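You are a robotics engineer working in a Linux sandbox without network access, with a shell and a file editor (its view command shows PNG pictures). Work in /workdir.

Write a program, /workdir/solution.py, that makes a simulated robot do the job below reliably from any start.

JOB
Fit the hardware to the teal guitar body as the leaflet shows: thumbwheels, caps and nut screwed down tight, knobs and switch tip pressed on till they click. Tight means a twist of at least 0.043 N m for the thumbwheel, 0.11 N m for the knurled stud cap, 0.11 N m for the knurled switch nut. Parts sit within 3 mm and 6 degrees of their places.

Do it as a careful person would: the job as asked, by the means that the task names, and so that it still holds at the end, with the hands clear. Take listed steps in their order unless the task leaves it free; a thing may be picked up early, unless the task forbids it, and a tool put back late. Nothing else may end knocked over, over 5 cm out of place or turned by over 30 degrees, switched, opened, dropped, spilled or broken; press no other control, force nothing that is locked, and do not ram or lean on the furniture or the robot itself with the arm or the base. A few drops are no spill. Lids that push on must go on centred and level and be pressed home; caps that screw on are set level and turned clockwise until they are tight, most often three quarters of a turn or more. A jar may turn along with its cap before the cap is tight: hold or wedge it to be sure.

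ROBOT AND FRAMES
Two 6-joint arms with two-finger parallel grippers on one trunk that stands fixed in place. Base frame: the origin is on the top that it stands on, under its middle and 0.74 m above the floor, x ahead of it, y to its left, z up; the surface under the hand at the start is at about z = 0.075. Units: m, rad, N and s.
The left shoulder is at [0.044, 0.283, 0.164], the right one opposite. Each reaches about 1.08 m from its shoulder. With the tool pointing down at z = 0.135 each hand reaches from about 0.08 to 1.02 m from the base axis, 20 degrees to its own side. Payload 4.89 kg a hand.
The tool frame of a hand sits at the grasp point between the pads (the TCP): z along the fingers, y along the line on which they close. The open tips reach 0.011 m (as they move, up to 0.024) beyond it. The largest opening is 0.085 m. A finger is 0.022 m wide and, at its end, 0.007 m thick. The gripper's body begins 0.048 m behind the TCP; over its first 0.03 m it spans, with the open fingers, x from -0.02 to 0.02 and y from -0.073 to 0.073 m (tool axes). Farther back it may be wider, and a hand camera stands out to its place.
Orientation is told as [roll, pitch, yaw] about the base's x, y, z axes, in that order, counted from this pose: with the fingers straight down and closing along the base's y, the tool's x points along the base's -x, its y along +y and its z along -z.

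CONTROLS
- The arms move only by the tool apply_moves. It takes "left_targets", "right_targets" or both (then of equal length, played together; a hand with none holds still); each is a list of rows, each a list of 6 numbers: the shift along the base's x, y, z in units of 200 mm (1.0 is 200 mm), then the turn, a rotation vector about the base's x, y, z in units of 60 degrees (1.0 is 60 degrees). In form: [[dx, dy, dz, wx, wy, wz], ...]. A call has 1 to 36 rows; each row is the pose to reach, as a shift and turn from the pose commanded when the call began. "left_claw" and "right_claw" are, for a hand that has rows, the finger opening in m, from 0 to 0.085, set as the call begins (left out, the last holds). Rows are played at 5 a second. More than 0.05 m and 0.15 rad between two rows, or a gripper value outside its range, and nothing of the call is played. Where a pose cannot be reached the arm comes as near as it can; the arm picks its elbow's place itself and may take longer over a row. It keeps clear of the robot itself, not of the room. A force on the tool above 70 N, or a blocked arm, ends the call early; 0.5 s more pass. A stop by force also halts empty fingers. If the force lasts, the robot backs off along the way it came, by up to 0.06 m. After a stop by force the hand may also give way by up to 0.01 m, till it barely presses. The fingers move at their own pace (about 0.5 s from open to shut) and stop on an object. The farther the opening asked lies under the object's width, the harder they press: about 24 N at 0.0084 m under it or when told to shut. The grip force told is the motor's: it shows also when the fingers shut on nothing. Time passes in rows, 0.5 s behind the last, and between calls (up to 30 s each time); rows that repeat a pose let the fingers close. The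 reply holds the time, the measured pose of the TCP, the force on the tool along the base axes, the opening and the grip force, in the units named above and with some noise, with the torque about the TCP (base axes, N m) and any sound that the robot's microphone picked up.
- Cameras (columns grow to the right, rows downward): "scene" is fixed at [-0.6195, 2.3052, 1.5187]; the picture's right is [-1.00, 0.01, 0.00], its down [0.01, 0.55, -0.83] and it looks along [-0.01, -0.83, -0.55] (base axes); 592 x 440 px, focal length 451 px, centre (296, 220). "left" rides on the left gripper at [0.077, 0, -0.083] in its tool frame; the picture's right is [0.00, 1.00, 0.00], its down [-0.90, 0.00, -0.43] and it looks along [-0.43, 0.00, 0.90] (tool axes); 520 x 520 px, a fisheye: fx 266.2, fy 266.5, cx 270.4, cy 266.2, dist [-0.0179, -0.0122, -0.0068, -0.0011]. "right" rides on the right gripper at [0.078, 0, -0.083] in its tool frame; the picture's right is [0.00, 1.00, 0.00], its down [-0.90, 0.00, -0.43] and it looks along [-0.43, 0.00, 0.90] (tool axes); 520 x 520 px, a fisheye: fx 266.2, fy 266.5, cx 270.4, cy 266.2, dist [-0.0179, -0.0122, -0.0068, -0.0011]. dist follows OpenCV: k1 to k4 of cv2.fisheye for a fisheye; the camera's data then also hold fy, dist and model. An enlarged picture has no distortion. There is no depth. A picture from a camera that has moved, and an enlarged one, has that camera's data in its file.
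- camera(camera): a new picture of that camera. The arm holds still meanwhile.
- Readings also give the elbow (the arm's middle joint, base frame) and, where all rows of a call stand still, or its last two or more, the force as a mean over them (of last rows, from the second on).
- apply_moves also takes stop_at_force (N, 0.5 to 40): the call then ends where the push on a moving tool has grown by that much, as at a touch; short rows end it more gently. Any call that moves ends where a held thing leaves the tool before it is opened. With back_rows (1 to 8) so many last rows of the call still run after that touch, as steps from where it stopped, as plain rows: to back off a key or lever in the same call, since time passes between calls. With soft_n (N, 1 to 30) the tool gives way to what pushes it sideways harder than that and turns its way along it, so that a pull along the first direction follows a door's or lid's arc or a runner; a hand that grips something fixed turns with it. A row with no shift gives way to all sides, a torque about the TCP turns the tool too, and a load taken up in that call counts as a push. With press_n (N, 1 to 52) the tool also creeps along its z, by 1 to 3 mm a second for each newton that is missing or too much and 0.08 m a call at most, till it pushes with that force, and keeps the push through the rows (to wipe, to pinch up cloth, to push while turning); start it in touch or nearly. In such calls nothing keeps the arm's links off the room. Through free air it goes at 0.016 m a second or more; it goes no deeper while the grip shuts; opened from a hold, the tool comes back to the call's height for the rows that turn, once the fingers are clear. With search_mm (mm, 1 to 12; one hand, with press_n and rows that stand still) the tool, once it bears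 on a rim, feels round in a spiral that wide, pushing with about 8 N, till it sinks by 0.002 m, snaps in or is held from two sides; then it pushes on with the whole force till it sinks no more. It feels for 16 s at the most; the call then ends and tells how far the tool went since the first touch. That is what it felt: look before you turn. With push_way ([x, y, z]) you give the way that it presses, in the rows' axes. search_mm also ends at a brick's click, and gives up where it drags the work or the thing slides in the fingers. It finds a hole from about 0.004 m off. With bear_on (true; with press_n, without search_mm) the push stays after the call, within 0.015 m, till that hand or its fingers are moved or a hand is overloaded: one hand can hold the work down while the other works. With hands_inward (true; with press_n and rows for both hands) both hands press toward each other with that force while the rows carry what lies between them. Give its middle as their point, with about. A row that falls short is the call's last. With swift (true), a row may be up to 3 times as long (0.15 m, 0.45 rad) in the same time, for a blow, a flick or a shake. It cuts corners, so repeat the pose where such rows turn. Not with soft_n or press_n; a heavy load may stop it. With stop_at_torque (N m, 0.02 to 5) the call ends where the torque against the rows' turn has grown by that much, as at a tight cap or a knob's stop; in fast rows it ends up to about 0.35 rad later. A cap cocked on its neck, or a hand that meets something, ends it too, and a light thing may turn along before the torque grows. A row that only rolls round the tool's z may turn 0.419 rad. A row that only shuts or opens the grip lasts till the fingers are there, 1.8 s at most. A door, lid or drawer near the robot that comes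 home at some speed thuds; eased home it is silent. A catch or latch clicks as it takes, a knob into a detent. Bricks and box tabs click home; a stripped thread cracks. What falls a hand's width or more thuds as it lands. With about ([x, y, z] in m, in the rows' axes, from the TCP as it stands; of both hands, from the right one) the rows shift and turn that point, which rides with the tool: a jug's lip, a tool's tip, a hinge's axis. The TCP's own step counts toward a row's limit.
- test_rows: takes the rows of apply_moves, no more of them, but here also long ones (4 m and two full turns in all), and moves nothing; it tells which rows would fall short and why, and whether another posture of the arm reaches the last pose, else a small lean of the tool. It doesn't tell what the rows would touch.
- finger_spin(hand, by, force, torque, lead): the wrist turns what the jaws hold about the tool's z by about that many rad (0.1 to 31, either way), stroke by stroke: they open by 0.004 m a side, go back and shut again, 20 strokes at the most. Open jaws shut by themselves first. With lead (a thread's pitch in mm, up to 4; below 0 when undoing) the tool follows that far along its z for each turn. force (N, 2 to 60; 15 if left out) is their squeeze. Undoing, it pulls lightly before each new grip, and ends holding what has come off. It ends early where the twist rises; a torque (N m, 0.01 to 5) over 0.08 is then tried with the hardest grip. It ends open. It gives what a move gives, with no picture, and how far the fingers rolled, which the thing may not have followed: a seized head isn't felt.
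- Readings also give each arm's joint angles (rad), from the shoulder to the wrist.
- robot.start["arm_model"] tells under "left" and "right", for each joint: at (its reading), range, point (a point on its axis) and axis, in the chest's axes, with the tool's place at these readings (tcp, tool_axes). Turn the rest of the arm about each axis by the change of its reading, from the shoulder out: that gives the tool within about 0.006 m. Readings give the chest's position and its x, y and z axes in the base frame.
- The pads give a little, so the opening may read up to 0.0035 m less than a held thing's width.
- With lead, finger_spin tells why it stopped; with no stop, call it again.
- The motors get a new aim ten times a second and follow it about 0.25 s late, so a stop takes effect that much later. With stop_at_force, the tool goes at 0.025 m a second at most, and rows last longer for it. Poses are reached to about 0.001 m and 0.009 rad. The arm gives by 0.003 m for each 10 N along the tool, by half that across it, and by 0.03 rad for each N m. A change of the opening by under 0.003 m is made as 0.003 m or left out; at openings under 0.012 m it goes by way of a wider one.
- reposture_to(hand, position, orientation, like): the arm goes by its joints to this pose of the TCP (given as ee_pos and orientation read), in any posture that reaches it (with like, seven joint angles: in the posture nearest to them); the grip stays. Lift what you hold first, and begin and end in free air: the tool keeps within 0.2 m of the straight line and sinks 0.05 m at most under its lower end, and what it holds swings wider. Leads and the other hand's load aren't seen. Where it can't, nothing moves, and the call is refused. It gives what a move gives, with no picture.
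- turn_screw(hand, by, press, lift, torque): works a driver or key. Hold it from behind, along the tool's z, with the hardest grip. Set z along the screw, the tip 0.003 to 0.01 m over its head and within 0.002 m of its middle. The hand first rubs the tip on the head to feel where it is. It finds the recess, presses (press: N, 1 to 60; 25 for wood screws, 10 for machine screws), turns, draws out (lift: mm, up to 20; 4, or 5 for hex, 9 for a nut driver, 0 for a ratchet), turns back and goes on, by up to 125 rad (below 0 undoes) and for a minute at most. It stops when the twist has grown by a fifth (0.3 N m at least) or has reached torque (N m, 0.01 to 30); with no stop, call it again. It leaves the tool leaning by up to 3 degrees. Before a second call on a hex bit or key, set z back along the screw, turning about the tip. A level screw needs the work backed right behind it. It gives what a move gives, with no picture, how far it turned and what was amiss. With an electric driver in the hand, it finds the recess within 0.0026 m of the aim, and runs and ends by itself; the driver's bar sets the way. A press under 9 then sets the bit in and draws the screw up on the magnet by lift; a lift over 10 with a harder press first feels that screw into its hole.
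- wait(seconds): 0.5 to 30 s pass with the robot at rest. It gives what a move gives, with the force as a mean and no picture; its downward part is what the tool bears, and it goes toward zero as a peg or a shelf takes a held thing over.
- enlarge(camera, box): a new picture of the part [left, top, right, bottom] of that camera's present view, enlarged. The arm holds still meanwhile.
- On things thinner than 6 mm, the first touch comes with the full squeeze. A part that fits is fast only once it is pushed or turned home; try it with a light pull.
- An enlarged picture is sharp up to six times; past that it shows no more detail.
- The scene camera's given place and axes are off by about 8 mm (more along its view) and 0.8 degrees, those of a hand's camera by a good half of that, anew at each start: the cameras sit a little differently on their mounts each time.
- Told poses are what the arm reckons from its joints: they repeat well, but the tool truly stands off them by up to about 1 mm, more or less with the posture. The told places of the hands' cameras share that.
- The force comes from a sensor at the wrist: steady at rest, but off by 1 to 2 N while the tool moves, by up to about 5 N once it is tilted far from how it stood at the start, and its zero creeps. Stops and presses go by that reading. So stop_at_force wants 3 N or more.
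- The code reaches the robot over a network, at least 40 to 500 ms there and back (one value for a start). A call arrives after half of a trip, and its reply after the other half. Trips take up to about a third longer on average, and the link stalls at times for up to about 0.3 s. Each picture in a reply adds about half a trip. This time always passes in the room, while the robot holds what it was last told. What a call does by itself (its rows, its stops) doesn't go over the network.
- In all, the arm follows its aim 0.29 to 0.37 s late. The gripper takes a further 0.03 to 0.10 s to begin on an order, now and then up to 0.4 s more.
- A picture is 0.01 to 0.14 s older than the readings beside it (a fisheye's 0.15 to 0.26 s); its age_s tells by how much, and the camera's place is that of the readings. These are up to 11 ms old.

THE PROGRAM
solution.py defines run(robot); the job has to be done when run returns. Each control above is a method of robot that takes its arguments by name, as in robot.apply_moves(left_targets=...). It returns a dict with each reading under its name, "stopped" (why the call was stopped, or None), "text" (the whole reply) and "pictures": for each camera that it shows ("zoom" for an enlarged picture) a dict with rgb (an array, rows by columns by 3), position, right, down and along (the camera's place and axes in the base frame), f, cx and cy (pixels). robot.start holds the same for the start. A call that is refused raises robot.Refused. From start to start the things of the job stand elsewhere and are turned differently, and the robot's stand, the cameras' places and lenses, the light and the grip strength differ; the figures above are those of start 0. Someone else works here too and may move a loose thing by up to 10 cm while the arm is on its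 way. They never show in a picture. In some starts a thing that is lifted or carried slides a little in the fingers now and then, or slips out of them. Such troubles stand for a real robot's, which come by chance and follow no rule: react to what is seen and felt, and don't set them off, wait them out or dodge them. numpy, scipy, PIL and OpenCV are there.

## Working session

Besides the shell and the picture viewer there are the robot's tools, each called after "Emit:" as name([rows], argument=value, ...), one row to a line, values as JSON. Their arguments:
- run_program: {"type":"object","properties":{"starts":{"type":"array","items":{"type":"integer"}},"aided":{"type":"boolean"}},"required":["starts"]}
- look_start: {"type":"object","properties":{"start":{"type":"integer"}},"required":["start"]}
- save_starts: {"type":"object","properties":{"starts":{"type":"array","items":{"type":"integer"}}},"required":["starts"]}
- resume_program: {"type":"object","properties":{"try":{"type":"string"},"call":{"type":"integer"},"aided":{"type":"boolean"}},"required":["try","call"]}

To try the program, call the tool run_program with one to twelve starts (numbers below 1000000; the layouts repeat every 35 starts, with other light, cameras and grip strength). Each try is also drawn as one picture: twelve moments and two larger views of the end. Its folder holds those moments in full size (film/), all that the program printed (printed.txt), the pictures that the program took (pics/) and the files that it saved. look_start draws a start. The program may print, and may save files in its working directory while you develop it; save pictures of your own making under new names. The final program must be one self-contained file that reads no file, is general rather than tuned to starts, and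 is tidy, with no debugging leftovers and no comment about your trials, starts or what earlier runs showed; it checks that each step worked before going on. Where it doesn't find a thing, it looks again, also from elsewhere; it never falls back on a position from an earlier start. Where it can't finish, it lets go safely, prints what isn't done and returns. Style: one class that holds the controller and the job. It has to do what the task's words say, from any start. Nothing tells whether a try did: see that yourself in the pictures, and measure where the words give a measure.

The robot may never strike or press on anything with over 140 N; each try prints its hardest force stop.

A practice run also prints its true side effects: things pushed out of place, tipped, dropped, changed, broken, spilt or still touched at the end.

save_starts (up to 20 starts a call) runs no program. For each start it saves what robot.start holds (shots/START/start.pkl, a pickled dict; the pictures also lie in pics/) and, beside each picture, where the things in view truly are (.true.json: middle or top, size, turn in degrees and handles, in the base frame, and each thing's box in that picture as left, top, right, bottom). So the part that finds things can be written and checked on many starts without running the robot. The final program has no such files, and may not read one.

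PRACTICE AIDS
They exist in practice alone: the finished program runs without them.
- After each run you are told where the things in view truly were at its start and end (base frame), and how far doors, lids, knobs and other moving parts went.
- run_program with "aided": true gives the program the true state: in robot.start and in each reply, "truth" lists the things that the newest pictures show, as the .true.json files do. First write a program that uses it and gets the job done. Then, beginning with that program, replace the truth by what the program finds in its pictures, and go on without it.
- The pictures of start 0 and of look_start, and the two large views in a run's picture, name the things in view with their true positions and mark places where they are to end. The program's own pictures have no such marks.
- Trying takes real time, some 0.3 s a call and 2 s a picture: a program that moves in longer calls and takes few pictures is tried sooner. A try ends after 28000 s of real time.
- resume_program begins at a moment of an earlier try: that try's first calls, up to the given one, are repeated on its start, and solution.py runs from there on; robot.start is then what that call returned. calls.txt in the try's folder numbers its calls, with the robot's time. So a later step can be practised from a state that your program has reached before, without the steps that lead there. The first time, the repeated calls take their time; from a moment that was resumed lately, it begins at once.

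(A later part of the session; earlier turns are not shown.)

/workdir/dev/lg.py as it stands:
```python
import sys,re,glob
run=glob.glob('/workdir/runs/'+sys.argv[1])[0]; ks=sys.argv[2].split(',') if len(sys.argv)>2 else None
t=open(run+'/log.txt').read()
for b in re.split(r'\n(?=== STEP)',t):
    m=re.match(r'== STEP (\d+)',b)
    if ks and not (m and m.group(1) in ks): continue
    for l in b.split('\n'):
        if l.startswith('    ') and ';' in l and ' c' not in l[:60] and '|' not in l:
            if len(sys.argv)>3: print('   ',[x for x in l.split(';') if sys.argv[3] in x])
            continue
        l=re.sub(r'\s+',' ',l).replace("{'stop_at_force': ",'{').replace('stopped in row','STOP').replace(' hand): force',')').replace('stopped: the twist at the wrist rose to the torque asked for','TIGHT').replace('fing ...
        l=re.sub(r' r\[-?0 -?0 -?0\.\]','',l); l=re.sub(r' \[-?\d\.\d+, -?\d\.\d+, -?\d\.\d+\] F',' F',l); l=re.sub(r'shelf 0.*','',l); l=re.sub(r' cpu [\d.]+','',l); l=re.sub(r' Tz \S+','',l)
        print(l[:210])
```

Emit:
run_program(starts=[16,15,7,5])

```text
start 16: the program ran to its end; ended at 2636 s after 1078 calls; force stops 0; side effects: none; picture: runs/021_start16/film.png
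truly, at the start (base frame, m): black pickup middle [0.237, 0.655, 0.013], turned -117.0 degrees; pickup ring middle [0.183, 0.491, 0.004], turned 86.0 degrees; silver pickup middle [0.554, 0.579, 0.013], turned -71.0 degrees; pickup ring middle [0.45, 0.697, 0.004], turned -74.0 degrees; saddle bridge middle [0.202, 0.357, 0.007], turned 111.0 degrees; tailpiece middle [0.404, 0.565, 0.008], turned 16.0 degrees; round switch plate middle [0.519, -0.023, 0.018], turned -92.0 degrees; thumbwheel middle [0.579, -0.025, 0.02], turned -92.0 degrees; knurled stud cap middle [0.17, 0.051, 0.006], turned 16.0 degrees; thumbwheel middle [0.577, -0.085, 0.02], turned -92.0 degrees; knurled stud cap middle [0.397, -0.09, 0.006], turned 72.0 degrees; knurled switch nut middle [0.517, -0.083, 0.02], turned -92.0 degrees; switch tip middle [0.39, -0.035, 0.005], turned -106.0 degrees; gold control knob middle [0.583, -0.155, 0.008], turned 104.0 degrees; gold control knob middle [0.401, 0.005, 0.008], turned 22.0 degrees; black control knob middle [0.467, -0.17, 0.008], turned -2.0 degrees
truly, at the end (base frame, m): black pickup middle [0.448, 0.169, 0.043], turned 92.0 degrees; pickup ring middle [0.449, 0.169, 0.046], turned 92.0 degrees; silver pickup middle [0.446, 0.263, 0.043], turned -88.0 degrees; pickup ring middle [0.447, 0.263, 0.046], turned -88.0 degrees; saddle bridge middle [0.444, 0.313, 0.058], turned 91.0 degrees; tailpiece middle [0.443, 0.362, 0.052], turned -89.0 degrees; round switch plate middle [0.532, 0.109, 0.043], turned 119.0 degrees; thumbwheel middle [0.482, 0.314, 0.049], turned -65.0 degrees; knurled stud cap middle [0.485, 0.364, 0.061], turned 66.0 degrees; thumbwheel middle [0.408, 0.312, 0.049], turned -66.0 degrees; knurled stud cap middle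 [0.403, 0.362, 0.061], turned 104.0 degrees; knurled switch nut middle [0.531, 0.109, 0.047], turned -76.0 degrees; switch tip middle [0.531, 0.109, 0.063], turned -160.0 degrees; gold control knob middle [0.326, 0.322, 0.053], turned 4.0 degrees; gold control knob middle [0.356, 0.275, 0.053], turned 57.0 degrees; black control knob middle [0.374, 0.417, 0.053], turned 112.0 degrees
Trying again: the switch plate does not sit on its site.
Trying again: the switch plate does not sit on its site.
Trying again: the switch plate is not where it was seen.
Stopping: no switch plate is to be seen.
Not done: switch plate.

start 15: the program ran to its end; ended at 3240 s after 1223 calls; force stops 0; side effects: none; picture: runs/021_start15/film.png
truly, at the start (base frame, m): black pickup middle [0.475, 0.439, 0.013], turned 89.0 degrees; pickup ring middle [0.269, 0.387, 0.004], turned 91.0 degrees; silver pickup middle [0.474, 0.546, 0.013], turned 91.0 degrees; pickup ring middle [0.361, 0.49, 0.004], turned 28.0 degrees; saddle bridge middle [0.132, 0.27, 0.007], turned -79.0 degrees; tailpiece middle [0.184, 0.516, 0.008], turned 170.0 degrees; round switch plate middle [0.414, -0.184, 0.018], turned -104.0 degrees; thumbwheel middle [0.472, -0.199, 0.02], turned -104.0 degrees; thumbwheel middle [0.457, -0.257, 0.02], turned -104.0 degrees; knurled stud cap middle [0.236, -0.253, 0.006], turned -127.0 degrees; knurled switch nut middle [0.399, -0.243, 0.02], turned -104.0 degrees; switch tip middle [0.171, -0.05, 0.005], turned 97.0 degrees; gold control knob middle [0.307, -0.265, 0.008], turned -51.0 degrees; gold control knob middle [0.316, -0.17, 0.008], turned 12.0 degrees; black control knob middle [0.184, -0.227, 0.008], turned -31.0 degrees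; guitar body leaflet middle [0.623, 0.151, 0.208], turned -90.0 degrees
truly, at the end (base frame, m): black pickup middle [0.346, 0.024, 0.043], turned 90.0 degrees; pickup ring middle [0.346, 0.118, 0.046], turned 89.0 degrees; silver pickup middle [0.345, 0.118, 0.043], turned 89.0 degrees; pickup ring middle [0.346, 0.024, 0.046], turned -90.0 degrees; saddle bridge middle [0.345, 0.167, 0.058], turned 90.0 degrees; tailpiece middle [0.346, 0.217, 0.052], turned 90.0 degrees; round switch plate middle [0.428, -0.038, 0.043], turned 111.0 degrees; thumbwheel middle [0.308, 0.167, 0.049], turned -65.0 degrees; knurled stud cap middle [0.386, 0.218, 0.061], turned -115.0 degrees; thumbwheel middle [0.382, 0.168, 0.049], turned -54.0 degrees; knurled stud cap middle [0.304, 0.217, 0.061], turned -140.0 degrees; knurled switch nut middle [0.428, -0.038, 0.047], turned -81.0 degrees; switch tip middle [0.428, -0.038, 0.063], turned -123.0 degrees; gold control knob middle [0.227, 0.179, 0.053], turned 14.0 degrees; gold control knob middle [0.255, 0.131, 0.053], turned 113.0 degrees; black control knob middle [0.277, 0.273, 0.053], turned 14.0 degrees
Trying again: there is no way to take the saddle bridge.
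Trying again: the fingers did not get round the gold knob.
Trying again: the switch plate does not sit on its site.
All parts are fitted.

start 7: the program ran to its end; ended at 2300 s after 888 calls; force stops 0; side effects: none; picture: runs/021_start7/film.png
truly, at the start (base frame, m): black pickup middle [0.383, 0.471, 0.013], turned -167.0 degrees; pickup ring middle [0.363, 0.328, 0.004], turned 3.0 degrees; silver pickup middle [0.563, 0.339, 0.013], turned -89.0 degrees; pickup ring middle [0.466, 0.334, 0.004], turned 2.0 degrees; saddle bridge middle [0.526, 0.453, 0.007], turned 53.0 degrees; tailpiece middle [0.169, 0.39, 0.008], turned -173.0 degrees; round switch plate middle [0.51, -0.235, 0.018], turned -90.0 degrees; thumbwheel middle [0.57, -0.235, 0.02], turned -90.0 degrees; knurled stud cap middle [0.196, -0.017, 0.006], turned 148.0 degrees; thumbwheel middle [0.57, -0.295, 0.02], turned -90.0 degrees; knurled stud cap middle [0.344, -0.21, 0.006], turned -74.0 degrees; knurled switch nut middle [0.51, -0.295, 0.02], turned -90.0 degrees; switch tip middle [0.431, -0.216, 0.005], turned -99.0 degrees; gold control knob middle [0.319, -0.331, 0.008], turned -128.0 degrees; gold control knob middle [0.383, -0.362, 0.008], turned -22.0 degrees; black control knob middle [0.243, -0.078, 0.008], turned -154.0 degrees
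truly, at the end (base frame, m): black pickup middle [0.449, -0.031, 0.043], turned 91.0 degrees; pickup ring middle [0.448, 0.063, 0.046], turned -89.0 degrees; silver pickup middle [0.448, 0.063, 0.043], turned -89.0 degrees; pickup ring middle [0.449, -0.031, 0.046], turned -89.0 degrees; saddle bridge middle [0.447, 0.113, 0.058], turned 91.0 degrees; tailpiece middle [0.446, 0.164, 0.052], turned -90.0 degrees; round switch plate middle [0.531, -0.092, 0.043], turned -178.0 degrees; thumbwheel middle [0.485, 0.114, 0.049], turned -48.0 degrees; knurled stud cap middle [0.488, 0.164, 0.061], turned 124.0 degrees; thumbwheel middle [0.411, 0.113, 0.049], turned -42.0 degrees; knurled stud cap middle [0.406, 0.163, 0.061], turned -64.0 degrees; knurled switch nut middle [0.532, -0.091, 0.047], turned -70.0 degrees; switch tip middle [0.532, -0.091, 0.062], turned 137.0 degrees; gold control knob middle [0.358, 0.077, 0.053], turned -28.0 degrees; gold control knob middle [0.33, 0.125, 0.053], turned 119.0 degrees; black control knob middle [0.351, 0.173, 0.053], turned -139.0 degrees
Trying again: the fingers did not get round the tailpiece.
All parts are fitted.

start 5: the program ran to its end; ended at 3790 s after 1854 calls; force stops 0; side effects: none; picture: runs/021_start5/film.png
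truly, at the start (base frame, m): black pickup middle [0.313, 0.432, 0.013], turned -134.0 degrees; pickup ring middle [0.231, 0.284, 0.004], turned 101.0 degrees; silver pickup middle [0.475, 0.329, 0.013], turned 70.0 degrees; pickup ring middle [0.385, 0.329, 0.004], turned 6.0 degrees; saddle bridge middle [0.193, 0.191, 0.007], turned 17.0 degrees; tailpiece middle [0.081, 0.237, 0.008], turned 25.0 degrees; round switch plate middle [0.471, -0.279, 0.018], turned -88.0 degrees; thumbwheel middle [0.531, -0.277, 0.02], turned -88.0 degrees; knurled stud cap middle [0.528, -0.402, 0.006], turned 179.0 degrees; thumbwheel middle [0.533, -0.337, 0.02], turned -88.0 degrees; knurled stud cap middle [0.294, -0.392, 0.006], turned 23.0 degrees; knurled switch nut middle [0.473, -0.339, 0.02], turned -88.0 degrees; switch tip middle [0.4, -0.352, 0.005], turned 57.0 degrees; gold control knob middle [0.33, -0.269, 0.008], turned -118.0 degrees; gold control knob middle [0.309, -0.327, 0.008], turned -106.0 degrees; black control knob middle [0.122, -0.18, 0.008], turned -115.0 degrees
truly, at the end (base frame, m): black pickup middle [0.313, 0.432, 0.013], turned -134.0 degrees; pickup ring middle [0.231, 0.284, 0.004], turned 101.0 degrees; silver pickup middle [0.475, 0.329, 0.013], turned 70.0 degrees; pickup ring middle [0.385, 0.329, 0.004], turned 6.0 degrees; saddle bridge middle [0.193, 0.191, 0.007], turned 17.0 degrees; tailpiece middle [-0.01, 0.277, 0.008], turned 21.0 degrees; round switch plate middle [0.471, -0.279, 0.018], turned -88.0 degrees; thumbwheel middle [0.436, 0.066, 0.049], turned -44.0 degrees; knurled stud cap middle [0.528, -0.402, 0.006], turned 179.0 degrees; thumbwheel middle [0.362, 0.065, 0.049], turned -40.0 degrees; knurled stud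 cap middle [0.294, -0.392, 0.006], turned 23.0 degrees; knurled switch nut middle [0.473, -0.339, 0.02], turned -88.0 degrees; switch tip middle [0.4, -0.352, 0.005], turned 57.0 degrees; gold control knob middle [0.33, -0.269, 0.008], turned -118.0 degrees; gold control knob middle [0.309, -0.327, 0.008], turned -106.0 degrees; black control knob middle [0.122, -0.18, 0.008], turned -115.0 degrees
Trying again: the fingers did not get round the tailpiece.
Trying again: the tailpiece is not where it was seen.
Trying again: the tailpiece is not where it was seen.
Trying again: the tailpiece is not where it was seen.
Trying again: the tailpiece is not where it was seen.
Trying again: the tailpiece is not where it was seen.
Trying again: the tailpiece is not where it was seen.
Trying again: the tailpiece is not where it was seen.
Trying again: the tailpiece is not where it was seen.
Trying again: the tailpiece is not where it was seen.
Trying again: the tailpiece is not where it was seen.
Trying again: the tailpiece is not where it was seen.
Stopping: the tailpiece could not be fitted.
Not done: tailpiece, saddle bridge, stud cap, stud cap, silver pickup, black pickup, pickup ring, pickup ring, switch plate, switch nut, switch tip, gold knob, gold knob, black knob, black knob.
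```

```bash
cd /workdir; python3 dev/lg.py 021_start5 2 tail | cut -c1-200 | head -40; echo; python3 dev/lg.py 021_start7 2 tail | cut -c1-200 | head -24; echo; python3 dev/lg.py 021_start15 13,14 gold | cut -c1-200 | grep -B6 -A6 ">>>"; grep -h "gauge switch plate" runs/021_*/log.txt
```

```text
== STEP 2 tailpiece call 217 t754
 go left [83.1 231.5 29.4] y-1.15 t0.30 gap 30 room 30.0 tests 2 
 sight v38 tailpiece upright True [80.8 235.6 0.] r[0 0 25.2] d [-0.2 -0.9] q ['0.98']
 {5} goal [83.1 230.7 29.4] c228 t774 [83.1 230.1 29.2] F [0.4, 0.5, 0.8] gap 29.2 g0 | 
 shut goal [83.1 230.7 29.4] c229 t776 [83.1 230.1 29.2] F [0.8, 0.5, 0.3] gap 0.0 g33 | 
stock v40 
    []
>>> Trying again: the fingers did not get round the tailpiece.
body True [399.2 15.1 42.7] r[0 0 -89.8] q0.84
stock v50 
    []
body True [398.4 15.4 42.3] r[0 -0.1 -89.7] q0.83
stock v60 
    []
body True [399.4 14.8 42.1] r[0 -0.2 -89.9] q0.86
stock v70 
    [' tailpiece [ 322 -362    0] 0.46']
 go right [322.4 -362.9 27.2] y-1.22 t0.00 gap 30 room 8.5 tests 1 
 sight v71 tailpiece upright False [322.4 -362.9 0.] r[0 0 20.] d [0 0.] q ['0.38']
stock v73 
    []
>>> Trying again: the tailpiece is not where it was seen.
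body True [399.2 14.9 42.5] r[0 0 -89.9] q0.79
stock v83 
    []
body True [398.2 15.5 42.] r[0.1 -0.2 -89.8] q0.83
stock v93 
    []
body True [399.3 14.5 42.1] r[0 -0.1 -89.9] q0.83
stock v103 
    [' tailpiece [ 322 -361    0] 0.47']
 go right [322. -361.6 27.2] y-1.15 t0.00 gap 30 room 9.2 tests 1 
 sight v104 tailpiece upright False [322. -361.6 0.] r[0 0 24.] d [0 0.] q ['0.36']
stock v106 
    []
>>> Trying again: the tailpiece is not where it was seen.
body True [399.1 15.3 42.2] r[-0.1 0 -89.9] q0.75
stock v116 
    []
body True [398.2 15.7 41.9] r[0.1 -0.1 -89.8] q0.81

== STEP 2 tailpiece call 208 t700
 go left [173. 361.4 26.7] y-1.43 t0.90 gap 30 room 30.0 tests 8 ["left hand would fall short: row 16, 17 (row 16: the arm would meet the robot's body; short by 0.019 m and 0.0 rad; no clear posture r
 sight v37 tailpiece upright True [168.6 390.6 0.] r[0 0 7.3] d [-0.4 0.7] q ['1.00']
 go left [172.4 360.8 24.6] y-1.44 t1.05 gap 30 room 30.0 tests 10 ["left hand would fall short: row 5, 6 (row 5: the arm would meet the robot's body; short by 0.023 m and 0.0 rad; no clear posture re
 sight v38 tailpiece upright True [168.6 390.5 0.] r[0 0 7.4] d [-0.1 -0.2] q ['1.00']
 {5} goal [172.4 360.7 24.6] c239 t725 [172.2 360.1 24.5] F [1.8, 3.3, 2.7] gap 29.3 g0 | 
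 shut goal [172.4 360.7 24.6] c240 t727 [172.4 360.4 24.6] F [2.6, 2.9, 5.4] gap 18.0 g34 | 
 held v39 [-6.2 -0.1 38.9] d [0.1 0.5 0.] r[0 0 -0.3] q0.92
 {14} goal [172.4 360.7 40.6] c242 t729 [171.9 360.8 40.1] F [2.3, 3.8, 1.5] gap 18.0 g34 | 
 put_down
 go left [241.8 223.8 24.7] y1.18 t1.05 gap 25 room 18.4 tests 1 
 {3.5} goal [241.8 223.8 22.7] c249 t746 [240.9 224.4 31.] F [-1.2, 2.4, -2.5] gap 18.0 g34 | STOP 12 (left)
 go left [230 195.4 27.2] y-1.97 t0.00 gap 30 room 25.1 tests 2 ["left hand would fall short: row 2 (row 2: the arm would meet the robot's body; short by 0.007 m and 0.0 rad; another posture of the ar
 sight v40 tailpiece upright True [228.6 195.9 0.] r[0 0 156.4] d [-1.4 0.5] q ['0.96']
 {5} goal [228.6 195.9 27.2] c260 t768 [228.4 195.9 27.2] F [0.3, 1.2, 1.4] gap 29.3 g0 | 
 shut goal [228.6 195.9 27.2] c261 t770 [228.4 195.9 27.2] F [0.2, 1.1, 1.4] gap 0.0 g24 | 
stock v42 
    ['    tailpiece [303 250   0] 0.91']
>>> Trying again: the fingers did not get round the tailpiece.
 go left [303.3 250.9 27.2] y1.15 t0.00 gap 25 room 4.7 tests 1 
 sight v43 tailpiece upright True [303.4 251.1 0.] r[0 0 156.5] d [0.1 0.2] q ['1.00']
 {5} goal [303.4 251.1 27.2] c279 t805 [303. 250.8 27.4] F [0.7, 1.2, 1.4] gap 24.5 g0 | 
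 shut goal [303.4 251.1 27.2] c280 t806 [303. 250.8 27.4] F [0.5, 1.4, 1.5] gap 18.0 g34 | 
 held v44 [-1.1 -0.2 27.2] d [0.3 -0.6 0.2] r[-0.1 0 -0.1] q0.86

 go left [318.4 -170.7 29.1] y-0.31 t0.15 gap 37 room 30.0 tests 2 
 sight v128 gold knob upright True [316.3 -169.7 0.] d [0.6 0.1] q ['0.93']
 {5} goal [319. -170.6 29.1] c965 t2670 [319.2 -171.1 29.2] F [0.2, 0.1, 0.5] gap 36.9 g0 | 
 shut goal [319. -170.6 29.1] c966 t2672 [319.2 -171.1 29.2] F [0.3, -0.1, 0.5] gap 0.0 g18 | 
stock v130 
    ['    gold knob [ 365 -132    0] 0.95', ' gold knob [ 306 -265    0] 0.93']
>>> Trying again: the fingers did not get round the gold knob.
 go left [365.7 -132.3 27.7] y-1.88 t0.00 gap 37 room 5.0 tests 1 
 sight v131 gold knob upright True [366.4 -132.4 0.] d [0.7 -0.1] q ['0.89']
 {5} goal [366.4 -132.4 27.7] c984 t2706 [366.4 -132.9 27.9] F [0.6, -0.1, 0.1] gap 36.9 g0 | 
 shut goal [366.4 -132.4 27.7] c985 t2708 [366.4 -132.9 28.] F [0.7, -0.1, 0.1] gap 24.7 g22 | 
 held v132 [0.8 0 28.] d [-0.2 -0.3 -0.] q0.78
 {14} goal [366.4 -132.4 43.7] c987 t2711 [366.7 -133. 43.3] F [0.5, -0.4, -0.3] gap 24.7 g22 | 
  gauge switch plate 4N foot 0.5
  gauge switch plate 4N foot 5.7c
  gauge switch plate 4N foot 0.1c
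  gauge switch plate 4N foot 0.2
  gauge switch plate 4N foot 5.8c
  gauge switch plate 4N foot 5.2c
  gauge switch plate 4N foot -0.0
  gauge switch plate 4N foot -0.0c
```

```bash
cd /workdir && wc -l src/*.py dev/devbase.py && cat src/10_geometry.py src/20_parts.py
```

```text
  261 src/10_geometry.py
  191 src/20_parts.py
  259 src/30_vision.py
  317 src/50_control.py
  178 src/60_find.py
  330 src/70_job.py
   97 dev/devbase.py
 1633 total
"""Fits the hardware to the teal guitar body, in the order of the leaflet.

Everything is located by matching edge models to enlarged pictures of the hand cameras, whose
mounts are first calibrated on the finger pads. Each part is fetched, measured in the hand, set on
its place, made fast and checked before the next one is begun.
"""
import re
from collections import Counter
from functools import lru_cache
from types import SimpleNamespace

import cv2
import numpy as np
from scipy import fft
from scipy.spatial.transform import Rotation

MM = 0.001
HANDS = ("left", "right")
OTHER = {"left": "right", "right": "left"}
SIDE = {"left": 1.0, "right": -1.0}
DOWN = np.diag([-1.0, 1.0, -1.0])
UP = np.array([0.0, 0.0, 1.0])
RAISE = np.array([0.0, 0.0, 1.0, 0.0, 0.0])
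FULL_OPEN = 0.085
PAD_WIDTH = 0.022
WRIST = 0.242
TUMBLE_TILT = 1.05


class Record(SimpleNamespace):
    """A set of named values that equals only itself."""
    __eq__, __ne__, __hash__ = object.__eq__, object.__ne__, object.__hash__


# ---------------------------------------------------------------------------------- geometry
# A pose is a 4 x 4 matrix. A stance is the TCP's x, y and z, the tool's yaw, and its tilt about the
# closing line, which is positive with the camera on the upper side.

def frame(position=(0, 0, 0), axes=np.eye(3)):
    pose = np.eye(4)
    pose[:3, :3], pose[:3, 3] = axes, position
    return pose


def turn(x=0.0, y=0.0, z=0.0):
    return Rotation.from_rotvec([x, y, z]).as_matrix()


def flat(x, y, z, yaw=0.0):
    return frame((x, y, z), turn(z=yaw))


def tool_axes(yaw, tilt):
    return turn(z=yaw) @ turn(y=tilt) @ DOWN


def pose_of(stance):
    return frame(stance[:3], tool_axes(*stance[3:]))


def forward(yaw):
    """The level direction from the fingers to the camera's side."""
    return np.array([-np.cos(yaw), -np.sin(yaw), 0.0])


def wrist(stance):
    """Where the wrist stands in a stance, as the complex number x + iy."""
    return complex(*stance[:2]) + WRIST * np.sin(stance[4]) * np.exp(1j * stance[3])


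def backed_off(stance, by):
    """A stance drawn back along the tool's axis, and raised a little if that is steeply tilted."""
    return stance + np.r_[by * (0.3 * abs(stance[4]) * UP - tool_axes(*stance[3:])[:, 2]), 0, 0]


def between(start, end, step):
    """Stances from start on to end, step metres and a small turn apart at most."""
    way = end - start
    count = max(1, int(np.ceil(max(np.linalg.norm(way[:3]) / step, np.hypot(*way[3:]) / 0.13))))
    return [start + way * (k + 1) / count for k in range(count)]


def inverse(pose):
    return frame(-pose[:3, :3].T @ pose[:3, 3], pose[:3, :3].T)


def carry(pose, points):
    return np.asarray(points, float) @ pose[:3, :3].T + pose[:3, 3]


def heading(pose):
    return np.arctan2(pose[1, 0], pose[0, 0])


def wrap(angle, period=2 * np.pi):
    return (angle + period / 2) % period - period / 2


def spot(pose):
    """Where a pose stands, as the complex number x + iy."""
    return complex(pose[0, 3], pose[1, 3])


def box(xs, ys, zs):
    return np.array([(x, y, z) for x in xs for y in ys for z in zs], float)


def prism(points):
    """The upright prism that encloses points: its corners as complex numbers, and its top."""
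    return cv2.convexHull(points[:, :2].astype(np.float32))[:, 0] @ [1, 1j], points[:, 2].max()


def plot(pose, shape):
    """The polygon that a shape covers in a pose."""
    return prism(carry(pose, shape.hull))[0]


def outside(corners, spots):
    """How far spots lie outside a polygon."""
    start = corners - np.asarray(spots)[..., None] + 1e-9
    end = np.roll(start, -1, axis=-1)
    side = end - start
    share = np.clip(-(start * side.conj()).real / abs(side) ** 2, 0, 1)
    return np.where(abs(np.angle(end / start).sum(axis=-1)) > 1, 0, abs(start + share * side).min(axis=-1))


def clearance(prisms, balls, enough=0.03):
    """The room between the prisms and each set of balls (x, y, z, radius), counted up to enough."""
    spots, heights, radii = balls[..., 0] + 1j * balls[..., 1], balls[..., 2], balls[..., 3]
    room = np.full(spots.shape, enough)
    for corners, top in prisms:
        middle = corners.mean()
        near = (heights - radii < top + enough) & (abs(spots - middle) < abs(corners - middle).max() + radii + enough)
        distance = np.hypot(outside(corners, spots[near]), np.maximum(heights[near] - top, 0))
        room[near] = np.minimum(room[near], distance - radii[near])
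    return room.min(axis=-1)


def tip_reach(gap):
    """How far the finger tips stand beyond the TCP at this opening."""
    return float(np.interp(gap, [0, 0.018, 0.03, 0.04, 0.05, 0.06, 0.072, 0.0852],
                           [0.0243, 0.0242, 0.0234, 0.0224, 0.0209, 0.0188, 0.0155, 0.0108]))


def gripper_blocks(gap):
    """Blocks that enclose the pads, fingers, knuckles, links and palm: their corners in the tool frame."""
    half, tip = gap / 2 / MM, tip_reach(gap) / MM
    spans = [(11, half, half + 7, tip - 38, tip), (8, half + 6, half + 13, tip - 30, tip - 16),
             (10, half, half + 20, tip - 44, tip - 30), (15, half, half + 31, tip - 58, tip - 43),
             (20, 10, half / 2 + 46, tip - 78, tip - 58), (20, 0, 70, -95, tip - 78), (38, 0, 38, -95, -78)]
    return [box((-wide, wide), (side * inner, side * outer), (root, end)) * MM
            for wide, inner, outer, root, end in spans for side in (-1, 1)]


@lru_cache
def gripper_points(gap):
    """Points along the edges of the gripper's blocks and of its camera, in the tool frame."""
    points = []
    for block in gripper_blocks(gap) + [box((40, 108), (-25, 25), (-115, -72)) * MM]:
        low, high = block.min(axis=0), block.max(axis=0)
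        grid = box(*(np.linspace(a, b, int((b - a) / 0.014) + 2) for a, b in zip(low, high)))
        points.append(grid[((grid == low) | (grid == high)).sum(axis=1) >= 2])
    return np.vstack(points)


# ------------------------------------------------------------------------------- edge models
# An edge model is an array with one row for each sample: its place and direction. Lengths are given
# in mm. A model that depends on the point of view is a function of the eye's place in its frame.

def line(start, end, count):
    start, end = np.array(start, float) * MM, np.array(end, float) * MM
    share = (np.arange(count)[:, None] + 0.5) / count
    along = (end - start) / np.linalg.norm(end - start)
    return np.hstack([start + share * (end - start), np.tile(along, (count, 1))])


def arc(x, y, z, radius, count, first=0.0, last=2 * np.pi):
    angle = first + (np.arange(count) + 0.5) / count * (last - first)
    c, s, zero = np.cos(angle), np.sin(angle), np.zeros(count)
    places = np.column_stack([x + radius * c, y + radius * s, z + zero]) * MM
    return np.column_stack([places, -s, c, zero])


def polygon(corners, z, spacing, trim=0.0):
    edges = []
    for a, b in zip(np.array(corners, float), np.roll(corners, -1, axis=0)):
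        length = np.linalg.norm(b - a)
        cut = (b - a) * trim / length
        edges.append(line((*(a + cut), z), (*(b - cut), z), max(2, round(length / spacing))))
    return np.vstack(edges)


def rectangle(x, y, z, width, length, spacing, trim=1.5):
    corners = [(x + a * width / 2, y + b * length / 2) for a, b in ((-1, -1), (1, -1), (1, 1), (-1, 1))]
    return polygon(corners, z, spacing, trim)


def flanks(radius, low, high, eye, count):
    """The two outlines of an upright cylinder."""
    sides = np.arctan2(eye[1], eye[0]) + np.array([-0.5, 0.5]) * np.pi
    feet = [(radius * np.cos(side), radius * np.sin(side)) for side in sides]
    return np.vstack([line((*foot, low), (*foot, high), count) for foot in feet])


def near_rim(z, radius, eye, count, half=1.4):
    middle = np.arctan2(eye[1], eye[0])
    return arc(0, 0, z, radius, count, middle - half, middle + half)


def lathed(*profile):
    """The model of a convex turned shape, from the heights and radii of its rims."""
    rims = [(profile[0][0], 0), *profile, (profile[-1][0], 0)]

    def model(eye):
        away, above, middle = np.hypot(*eye[:2]) / MM, eye[2] / MM, np.arctan2(eye[1], eye[0])
        facing = [np.arccos(np.clip(((zb - za) * ra - (ra - rb) * (above - za)) / ((zb - za) * away + 1e-9), -1, 1))
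                  for (za, ra), (zb, rb) in zip(rims, rims[1:])]
        edges = [near_rim(z, radius, eye, int(1.5 * half * radius) + 2, half)
                 for (z, radius), half in zip(profile, np.maximum(facing[:-1], facing[1:])) if half > 0.3]
        for (za, ra), (zb, rb), half in zip(profile, profile[1:], facing[1:]):
            for side in (middle - half, middle + half) if 0 < half < np.pi else ():
                c, s = np.cos(side), np.sin(side)
                edges.append(line((ra * c, ra * s, za), (rb * c, rb * s, zb), int(np.hypot(zb - za, rb - ra)) + 1))
        return np.vstack(edges)
    return model


def circles(z, *radii):
    edges = np.vstack([arc(0, 0, z, radius, int(12 + 3 * radius)) for radius in radii])
    return lambda eye: edges


def placed(model, *poses):
    """The model made of copies of a model at these poses."""
    def copy(pose, eye):
        edges = model(carry(inverse(pose), eye))
        return np.hstack([carry(pose, edges[:, :3]), edges[:, 3:] @ pose[:3, :3].T])
    return lambda eye: np.vstack([copy(pose, eye) for pose in poses])


def joined(*models):
    return lambda eye: np.vstack([model(eye) for model in models])


def at(x, y, z=0):
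    return frame(np.array([x, y, z]) * MM)


def finger_edges(side):
    """Edges of one fully opened finger's pad, in the tool frame."""
    face, rubber, back = (side * (42.7 + depth) for depth in (0.0, 1.59, 6.63))
    root, tip = -26.8, 10.76
    return np.vstack([
        line((11, rubber, root + 2), (11, rubber, tip - 8), 16),
        line((11, back, root + 2), (11, back, tip - 8), 16),
        line((-11, face, root + 2), (-11, face, tip - 8), 16),
        line((-9, face, root), (9, face, root), 10),
        line((-4, face, tip), (4, face, tip), 10),
        line((-9.95, face, 8.89), (-9.13, face, 9.71), 4),
        line((11, rubber + side / 2, root), (11, back - side / 2, root), 6),
        line((10.09, face + side / 2, 8.71), (10.09, back - side / 2, 8.71), 8)])


# ------------------------------------------------------------------------------------- parts
# A shape is a part in one way of resting. Its frame lies on the ground under its middle, y along
# its length. A lying part has its top toward y.

def pickup_edges(eye):
    return np.vstack([arc(x, y, 25.3, 2.5, 10) for x in (-9, 9) for y in range(-25, 26, 10)])


def ring_edges(eye):
    return np.vstack([rectangle(0, 0, 8, 46, 90, 3.5, 4), rectangle(0, 0, 8, 37.6, 69.6, 3.5)]
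                     + [arc(x, y, 8, 1.3, 6) for x in (-18, 18) for y in (-40, 40)])


def bridge_edges(eye):
    return np.vstack([rectangle(0, 0, 8.3, 12.5, 88, 2, 1)] + [arc(0, y, 8.3, 2.7, 18) for y in (-37, 37)])


def tailpiece_edges(eye):
    return np.vstack([line((x, y * 34, 10.2), (x, y * 50, 10.2), 10) for x in (-8.8, 8.8) for y in (-1, 1)]
                     + [line((-8, y, 10.2), (8, y, 10.2), 10) for y in (-51, 51)]
                     + [arc(0, y, 10.2, 3.8, 20) for y in (-41, 41)])


def knob_edges(eye):
    return np.vstack([arc(0, 0, 16.2, 11.6, 54), arc(0, 0, 16.2, 7, 22)])


def cylinder(radius, height):
    rim = arc(0, 0, 0, radius, 12)[:, :3]
    return np.vstack([rim, rim + UP * height * MM])


def shape(name, edges, width, length, height, grip, least, rest="upright"):
    """grip: how high above the ground the finger tips end; least: the score that a match from afar needs."""
    is_round = width == length and rest != "lying"
    hull = cylinder(width / 2, height) if is_round else box((-1, 1), (-1, 1), (0, 2)) * (width, length, height) * MM / 2
    plan = rectangle(0, 0, height / 2, width + 0.5, length, 1.5) if rest == "lying" else edges(UP)
    return Record(name=name, rest=rest, edges=edges, plan=plan, width=width * MM, length=length * MM,
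                  height=height * MM, grip=grip * MM, least=least, round=is_round, hull=hull,
                  hollow=edges is ring_edges)


def toppled(name, outline, bore, width, height, least):
    """The shapes of a turned part that lies on its side or stands on its head."""
    def bored(eye):
        return np.vstack([outline(eye), arc(0, 0, 0, bore, 20)]) if eye[2] < 0 else outline(eye)

    lying = frame((0, -height / 2 * MM, width / 2 * MM), turn(x=-np.pi / 2))
    flipped = frame((0, 0, height * MM), turn(x=np.pi))
    return [shape(name, placed(outline, lying), width, height, width, 0.7, least, "lying"),
            shape(name, placed(bored, flipped), width, width, height, 0.7, least, "flipped")]


TIP_OUTLINE = lathed((0, 5), (12.9, 5), (15, 3))
SHAPES = {(each.name, each.rest): each for each in [
    shape("thumbwheel", circles(5.2, 8.7, 2.6), 18, 18, 5, -1, 0.7),
    shape("tailpiece", tailpiece_edges, 17.6, 102, 15, 3, 0.45),
    shape("saddle bridge", bridge_edges, 12.5, 88, 13, 1.5, 0.5),
    shape("stud cap", circles(12, 7), 16, 16, 12, 3, 0.55),
    shape("silver pickup", pickup_edges, 36, 68, 25, 14, 0.45),
    shape("black pickup", pickup_edges, 36, 68, 25, 14, 0.45),
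    shape("pickup ring", ring_edges, 46, 90, 8, 0.5, 0.55),
    shape("switch plate", circles(2, 17, 6.6), 34, 34, 2, -3, 0.6),
    shape("switch nut", circles(6, 9.2, 6.3), 19, 19, 6, -1, 0.7),
    shape("switch tip", TIP_OUTLINE, 10, 10, 15, 4, 0.55),
    shape("gold knob", knob_edges, 25, 25, 16, 4, 0.58),
    shape("black knob", knob_edges, 25, 25, 16, 4, 0.58),
    *toppled("switch tip", TIP_OUTLINE, 2.1, 10, 15, 0.55)]}

ON_PEGS = ("thumbwheel", "switch plate", "switch nut")
BOARD_TOP, PEG_SEAT, PEG_TOP = 0.005, 0.0174, 0.021
BOARD = box((-0.06, 0.06), (-0.06, 0.06), (BOARD_TOP,))
PEGS = box((-0.03, 0.03), (-0.03, 0.03), (0,))
SHELF_TOP, KIT_TOP = 0.075, 0.15


def level_slack(shape, across):
    """The slack of a fit that leaves a shape level and at its height."""
    return [across, across, 0.1, 1e-3, 1e-3, 1e-4 if shape.round else 0.05]


def grasp(thing, yaw, tilt, span, shift, tumbling):
    """The stance for taking a thing across span, shift metres from its middle.

    The pads' lowest corner ends at the shape's grip height. For a tumble the thing has to stand out
    as far as the other corner, which will be the lowest when the hand has turned.
    """
    shape, ground, lean = thing.shape, thing.pose[2, 3], np.copysign(1, tilt + 1e-6)
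    grip = shape.grip if ground == PEG_SEAT else max(shape.grip, 0.5 * MM)
    rise, slope = min((shape.height + max(grip, 0)) / 2 - grip, 6 * MM), np.tan(abs(tilt)) + 1e-6
    ahead = (min(rise / slope, PAD_WIDTH / np.cos(tilt) - rise * slope) - rise * slope) / 2
    if tumbling:
        ahead = PAD_WIDTH * np.cos(tilt) - shape.length / 2 - 0.5 * MM
    corner = thing.pose[:3, 3] + UP * grip + forward(yaw) * (shift - lean * ahead)
    return np.r_[corner - tool_axes(yaw, tilt) @ (-lean * PAD_WIDTH / 2, 0, tip_reach(span)), yaw, tilt]


# -------------------------------------------------------------------------------------- body
# The body's frame lies on its top face, in the middle of the bridge cavity, x toward the neck.

BODY_TOP = 0.042
BODY_OUTLINE = np.array([
    (-199, -15), (-185, 60), (-150, 110), (-110, 141), (-60, 154), (-10, 140), (30, 118), (72, 106), (120, 116),
    (165, 128), (205, 118), (229, 82), (222, 52), (212, 27), (128, 27), (128, -28), (205, -29), (165, -35),
    (152, -52), (165, -72), (175, -95), (160, -115), (130, -121), (90, -111), (50, -104), (10, -118), (-30, -143),
    (-80, -154), (-130, -140), (-170, -100), (-192, -55)])
POSTS = [(-50, -37), (-50, 37)]
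STUDS = [(-100, -41), (-100, 41)]
CAVITIES = [(0, 0), (94, 0)]
SHAFTS = [(-14, -90), (-62, -118), (-110, -96), (-156, -68)]
SWITCH = (156.2, 82.1)


def post_edges(eye):
    return np.vstack([arc(0, 0, 4.2, 5.5, 24), flanks(1.9, 8, 18, eye, 8), arc(0, 0, 20.2, 1.15, 8)])


def wheel_on_post_edges(eye):
    return np.vstack([arc(0, 0, 9.4, 8.7, 32), flanks(1.9, 12, 19, eye, 6), arc(0, 0, 20.2, 1.15, 8)])


def stud_end_edges(eye):
    return np.vstack([flanks(3, 14, 19, eye, 6), arc(0, 0, 20.4, 2, 14)])


def stud_edges(eye):
    return np.vstack([arc(0, 0, 2.3, 7.5, 28), stud_end_edges(eye)])


def tailpiece_end_edges(eye):
    return np.vstack([arc(0, 0, 12.5, 3.8, 20)] + [line((x, -7, 12.5), (x, 7, 12.5), 10) for x in (-8.8, 8.8)])


def shaft_edges(eye):
    corners = [(6.05 * np.cos(a), 6.05 * np.sin(a)) for a in np.arange(6) * np.pi / 3]
    return np.vstack([polygon(corners, 3.1, 1.5, 0.5), flanks(3, 7, 13, eye, 4), arc(0, 0, 14.2, 2.3, 14)])


def lever_edges(eye):
    return np.vstack([near_rim(8.5, 5, eye, 24, 2.3), flanks(1.95, 14, 20, eye, 6), arc(0, 0, 21.8, 1.26, 10)])


def switch_edges(eye):
    return np.vstack([near_rim(0, 6, eye, 14), flanks(6, 1, 7, eye, 4), lever_edges(eye)])


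def cavity_edges(eye):
    return rectangle(0, 0, 0, 37.3, 69.3, 3)


def copies(model, places):
    return placed(model, *(at(*place) for place in places))


FIXTURES = [(post_edges, POSTS), (stud_edges, STUDS), (shaft_edges, SHAFTS), (cavity_edges, CAVITIES),
            (switch_edges, [SWITCH])]


def step(name, place, marks, top, rest, final=None, floor=0, straddle=0, pitch=0, twist=0):
    """One part to fit.

    marks: the models by which its site is found, coarse to fine. Heights over the body's face, in mm:
    top, of what the part goes over; rest, of its foot when set on; final, of its foot when screwed or
    pressed home; floor, of what the finger tips must stay above. straddle: the opening with which
    the tips can touch its top. twist: the least that makes its thread tight, in N m.
    """
    return Record(name=name, shape=SHAPES[name, "upright"], site=at(*place), marks=marks, top=top * MM,
                  rest=rest * MM, final=(rest if final is None else final) * MM, floor=floor * MM,
                  straddle=straddle * MM, pitch=pitch * MM, twist=twist, snaps=final is not None and not pitch,
                  on=False, doubted=False, done=False)


def leaflet():
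    """The steps of the job, in their order."""
    return [
        *(step("thumbwheel", post, [post_edges], 20.2, 9, 4.2, straddle=13, pitch=0.8, twist=0.043) for post in POSTS),
        step("tailpiece", (-100, 0), [copies(stud_edges, [(0, -41), (0, 41)])], 20.4, 2.3),
        step("saddle bridge", (-50, 0), [copies(wheel_on_post_edges, [(0, -37), (0, 37)])], 20.2, 9.2),
        *(step("stud cap", stud, [joined(tailpiece_end_edges, stud_end_edges), stud_end_edges], 20.4, 17.5, 12.4,
               floor=17.3, pitch=1.25, twist=0.11) for stud in STUDS),
        step("silver pickup", CAVITIES[0], [cavity_edges], 0, -12),
        step("black pickup", CAVITIES[1], [cavity_edges], 0, -12),
        *(step("pickup ring", cavity, [placed(pickup_edges, at(0, 0, -12))], 13.3, 0, straddle=42)
          for cavity in CAVITIES),
        step("switch plate", SWITCH, [switch_edges], 21.8, 0, straddle=22),
        step("switch nut", SWITCH, [lever_edges], 21.8, 8.5, 2, floor=2, straddle=15, pitch=1, twist=0.11),
        step("switch tip", SWITCH, [joined(circles(8, 9.2), lever_edges), lever_edges], 21.8, 18.3, 12.2, floor=8),
        *(step("gold knob", shaft, [shaft_edges], 14.2, 4.8, 3) for shaft in SHAFTS[:2]),
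        *(step("black knob", shaft, [shaft_edges], 14.2, 4.8, 3) for shaft in SHAFTS[2:])]
```

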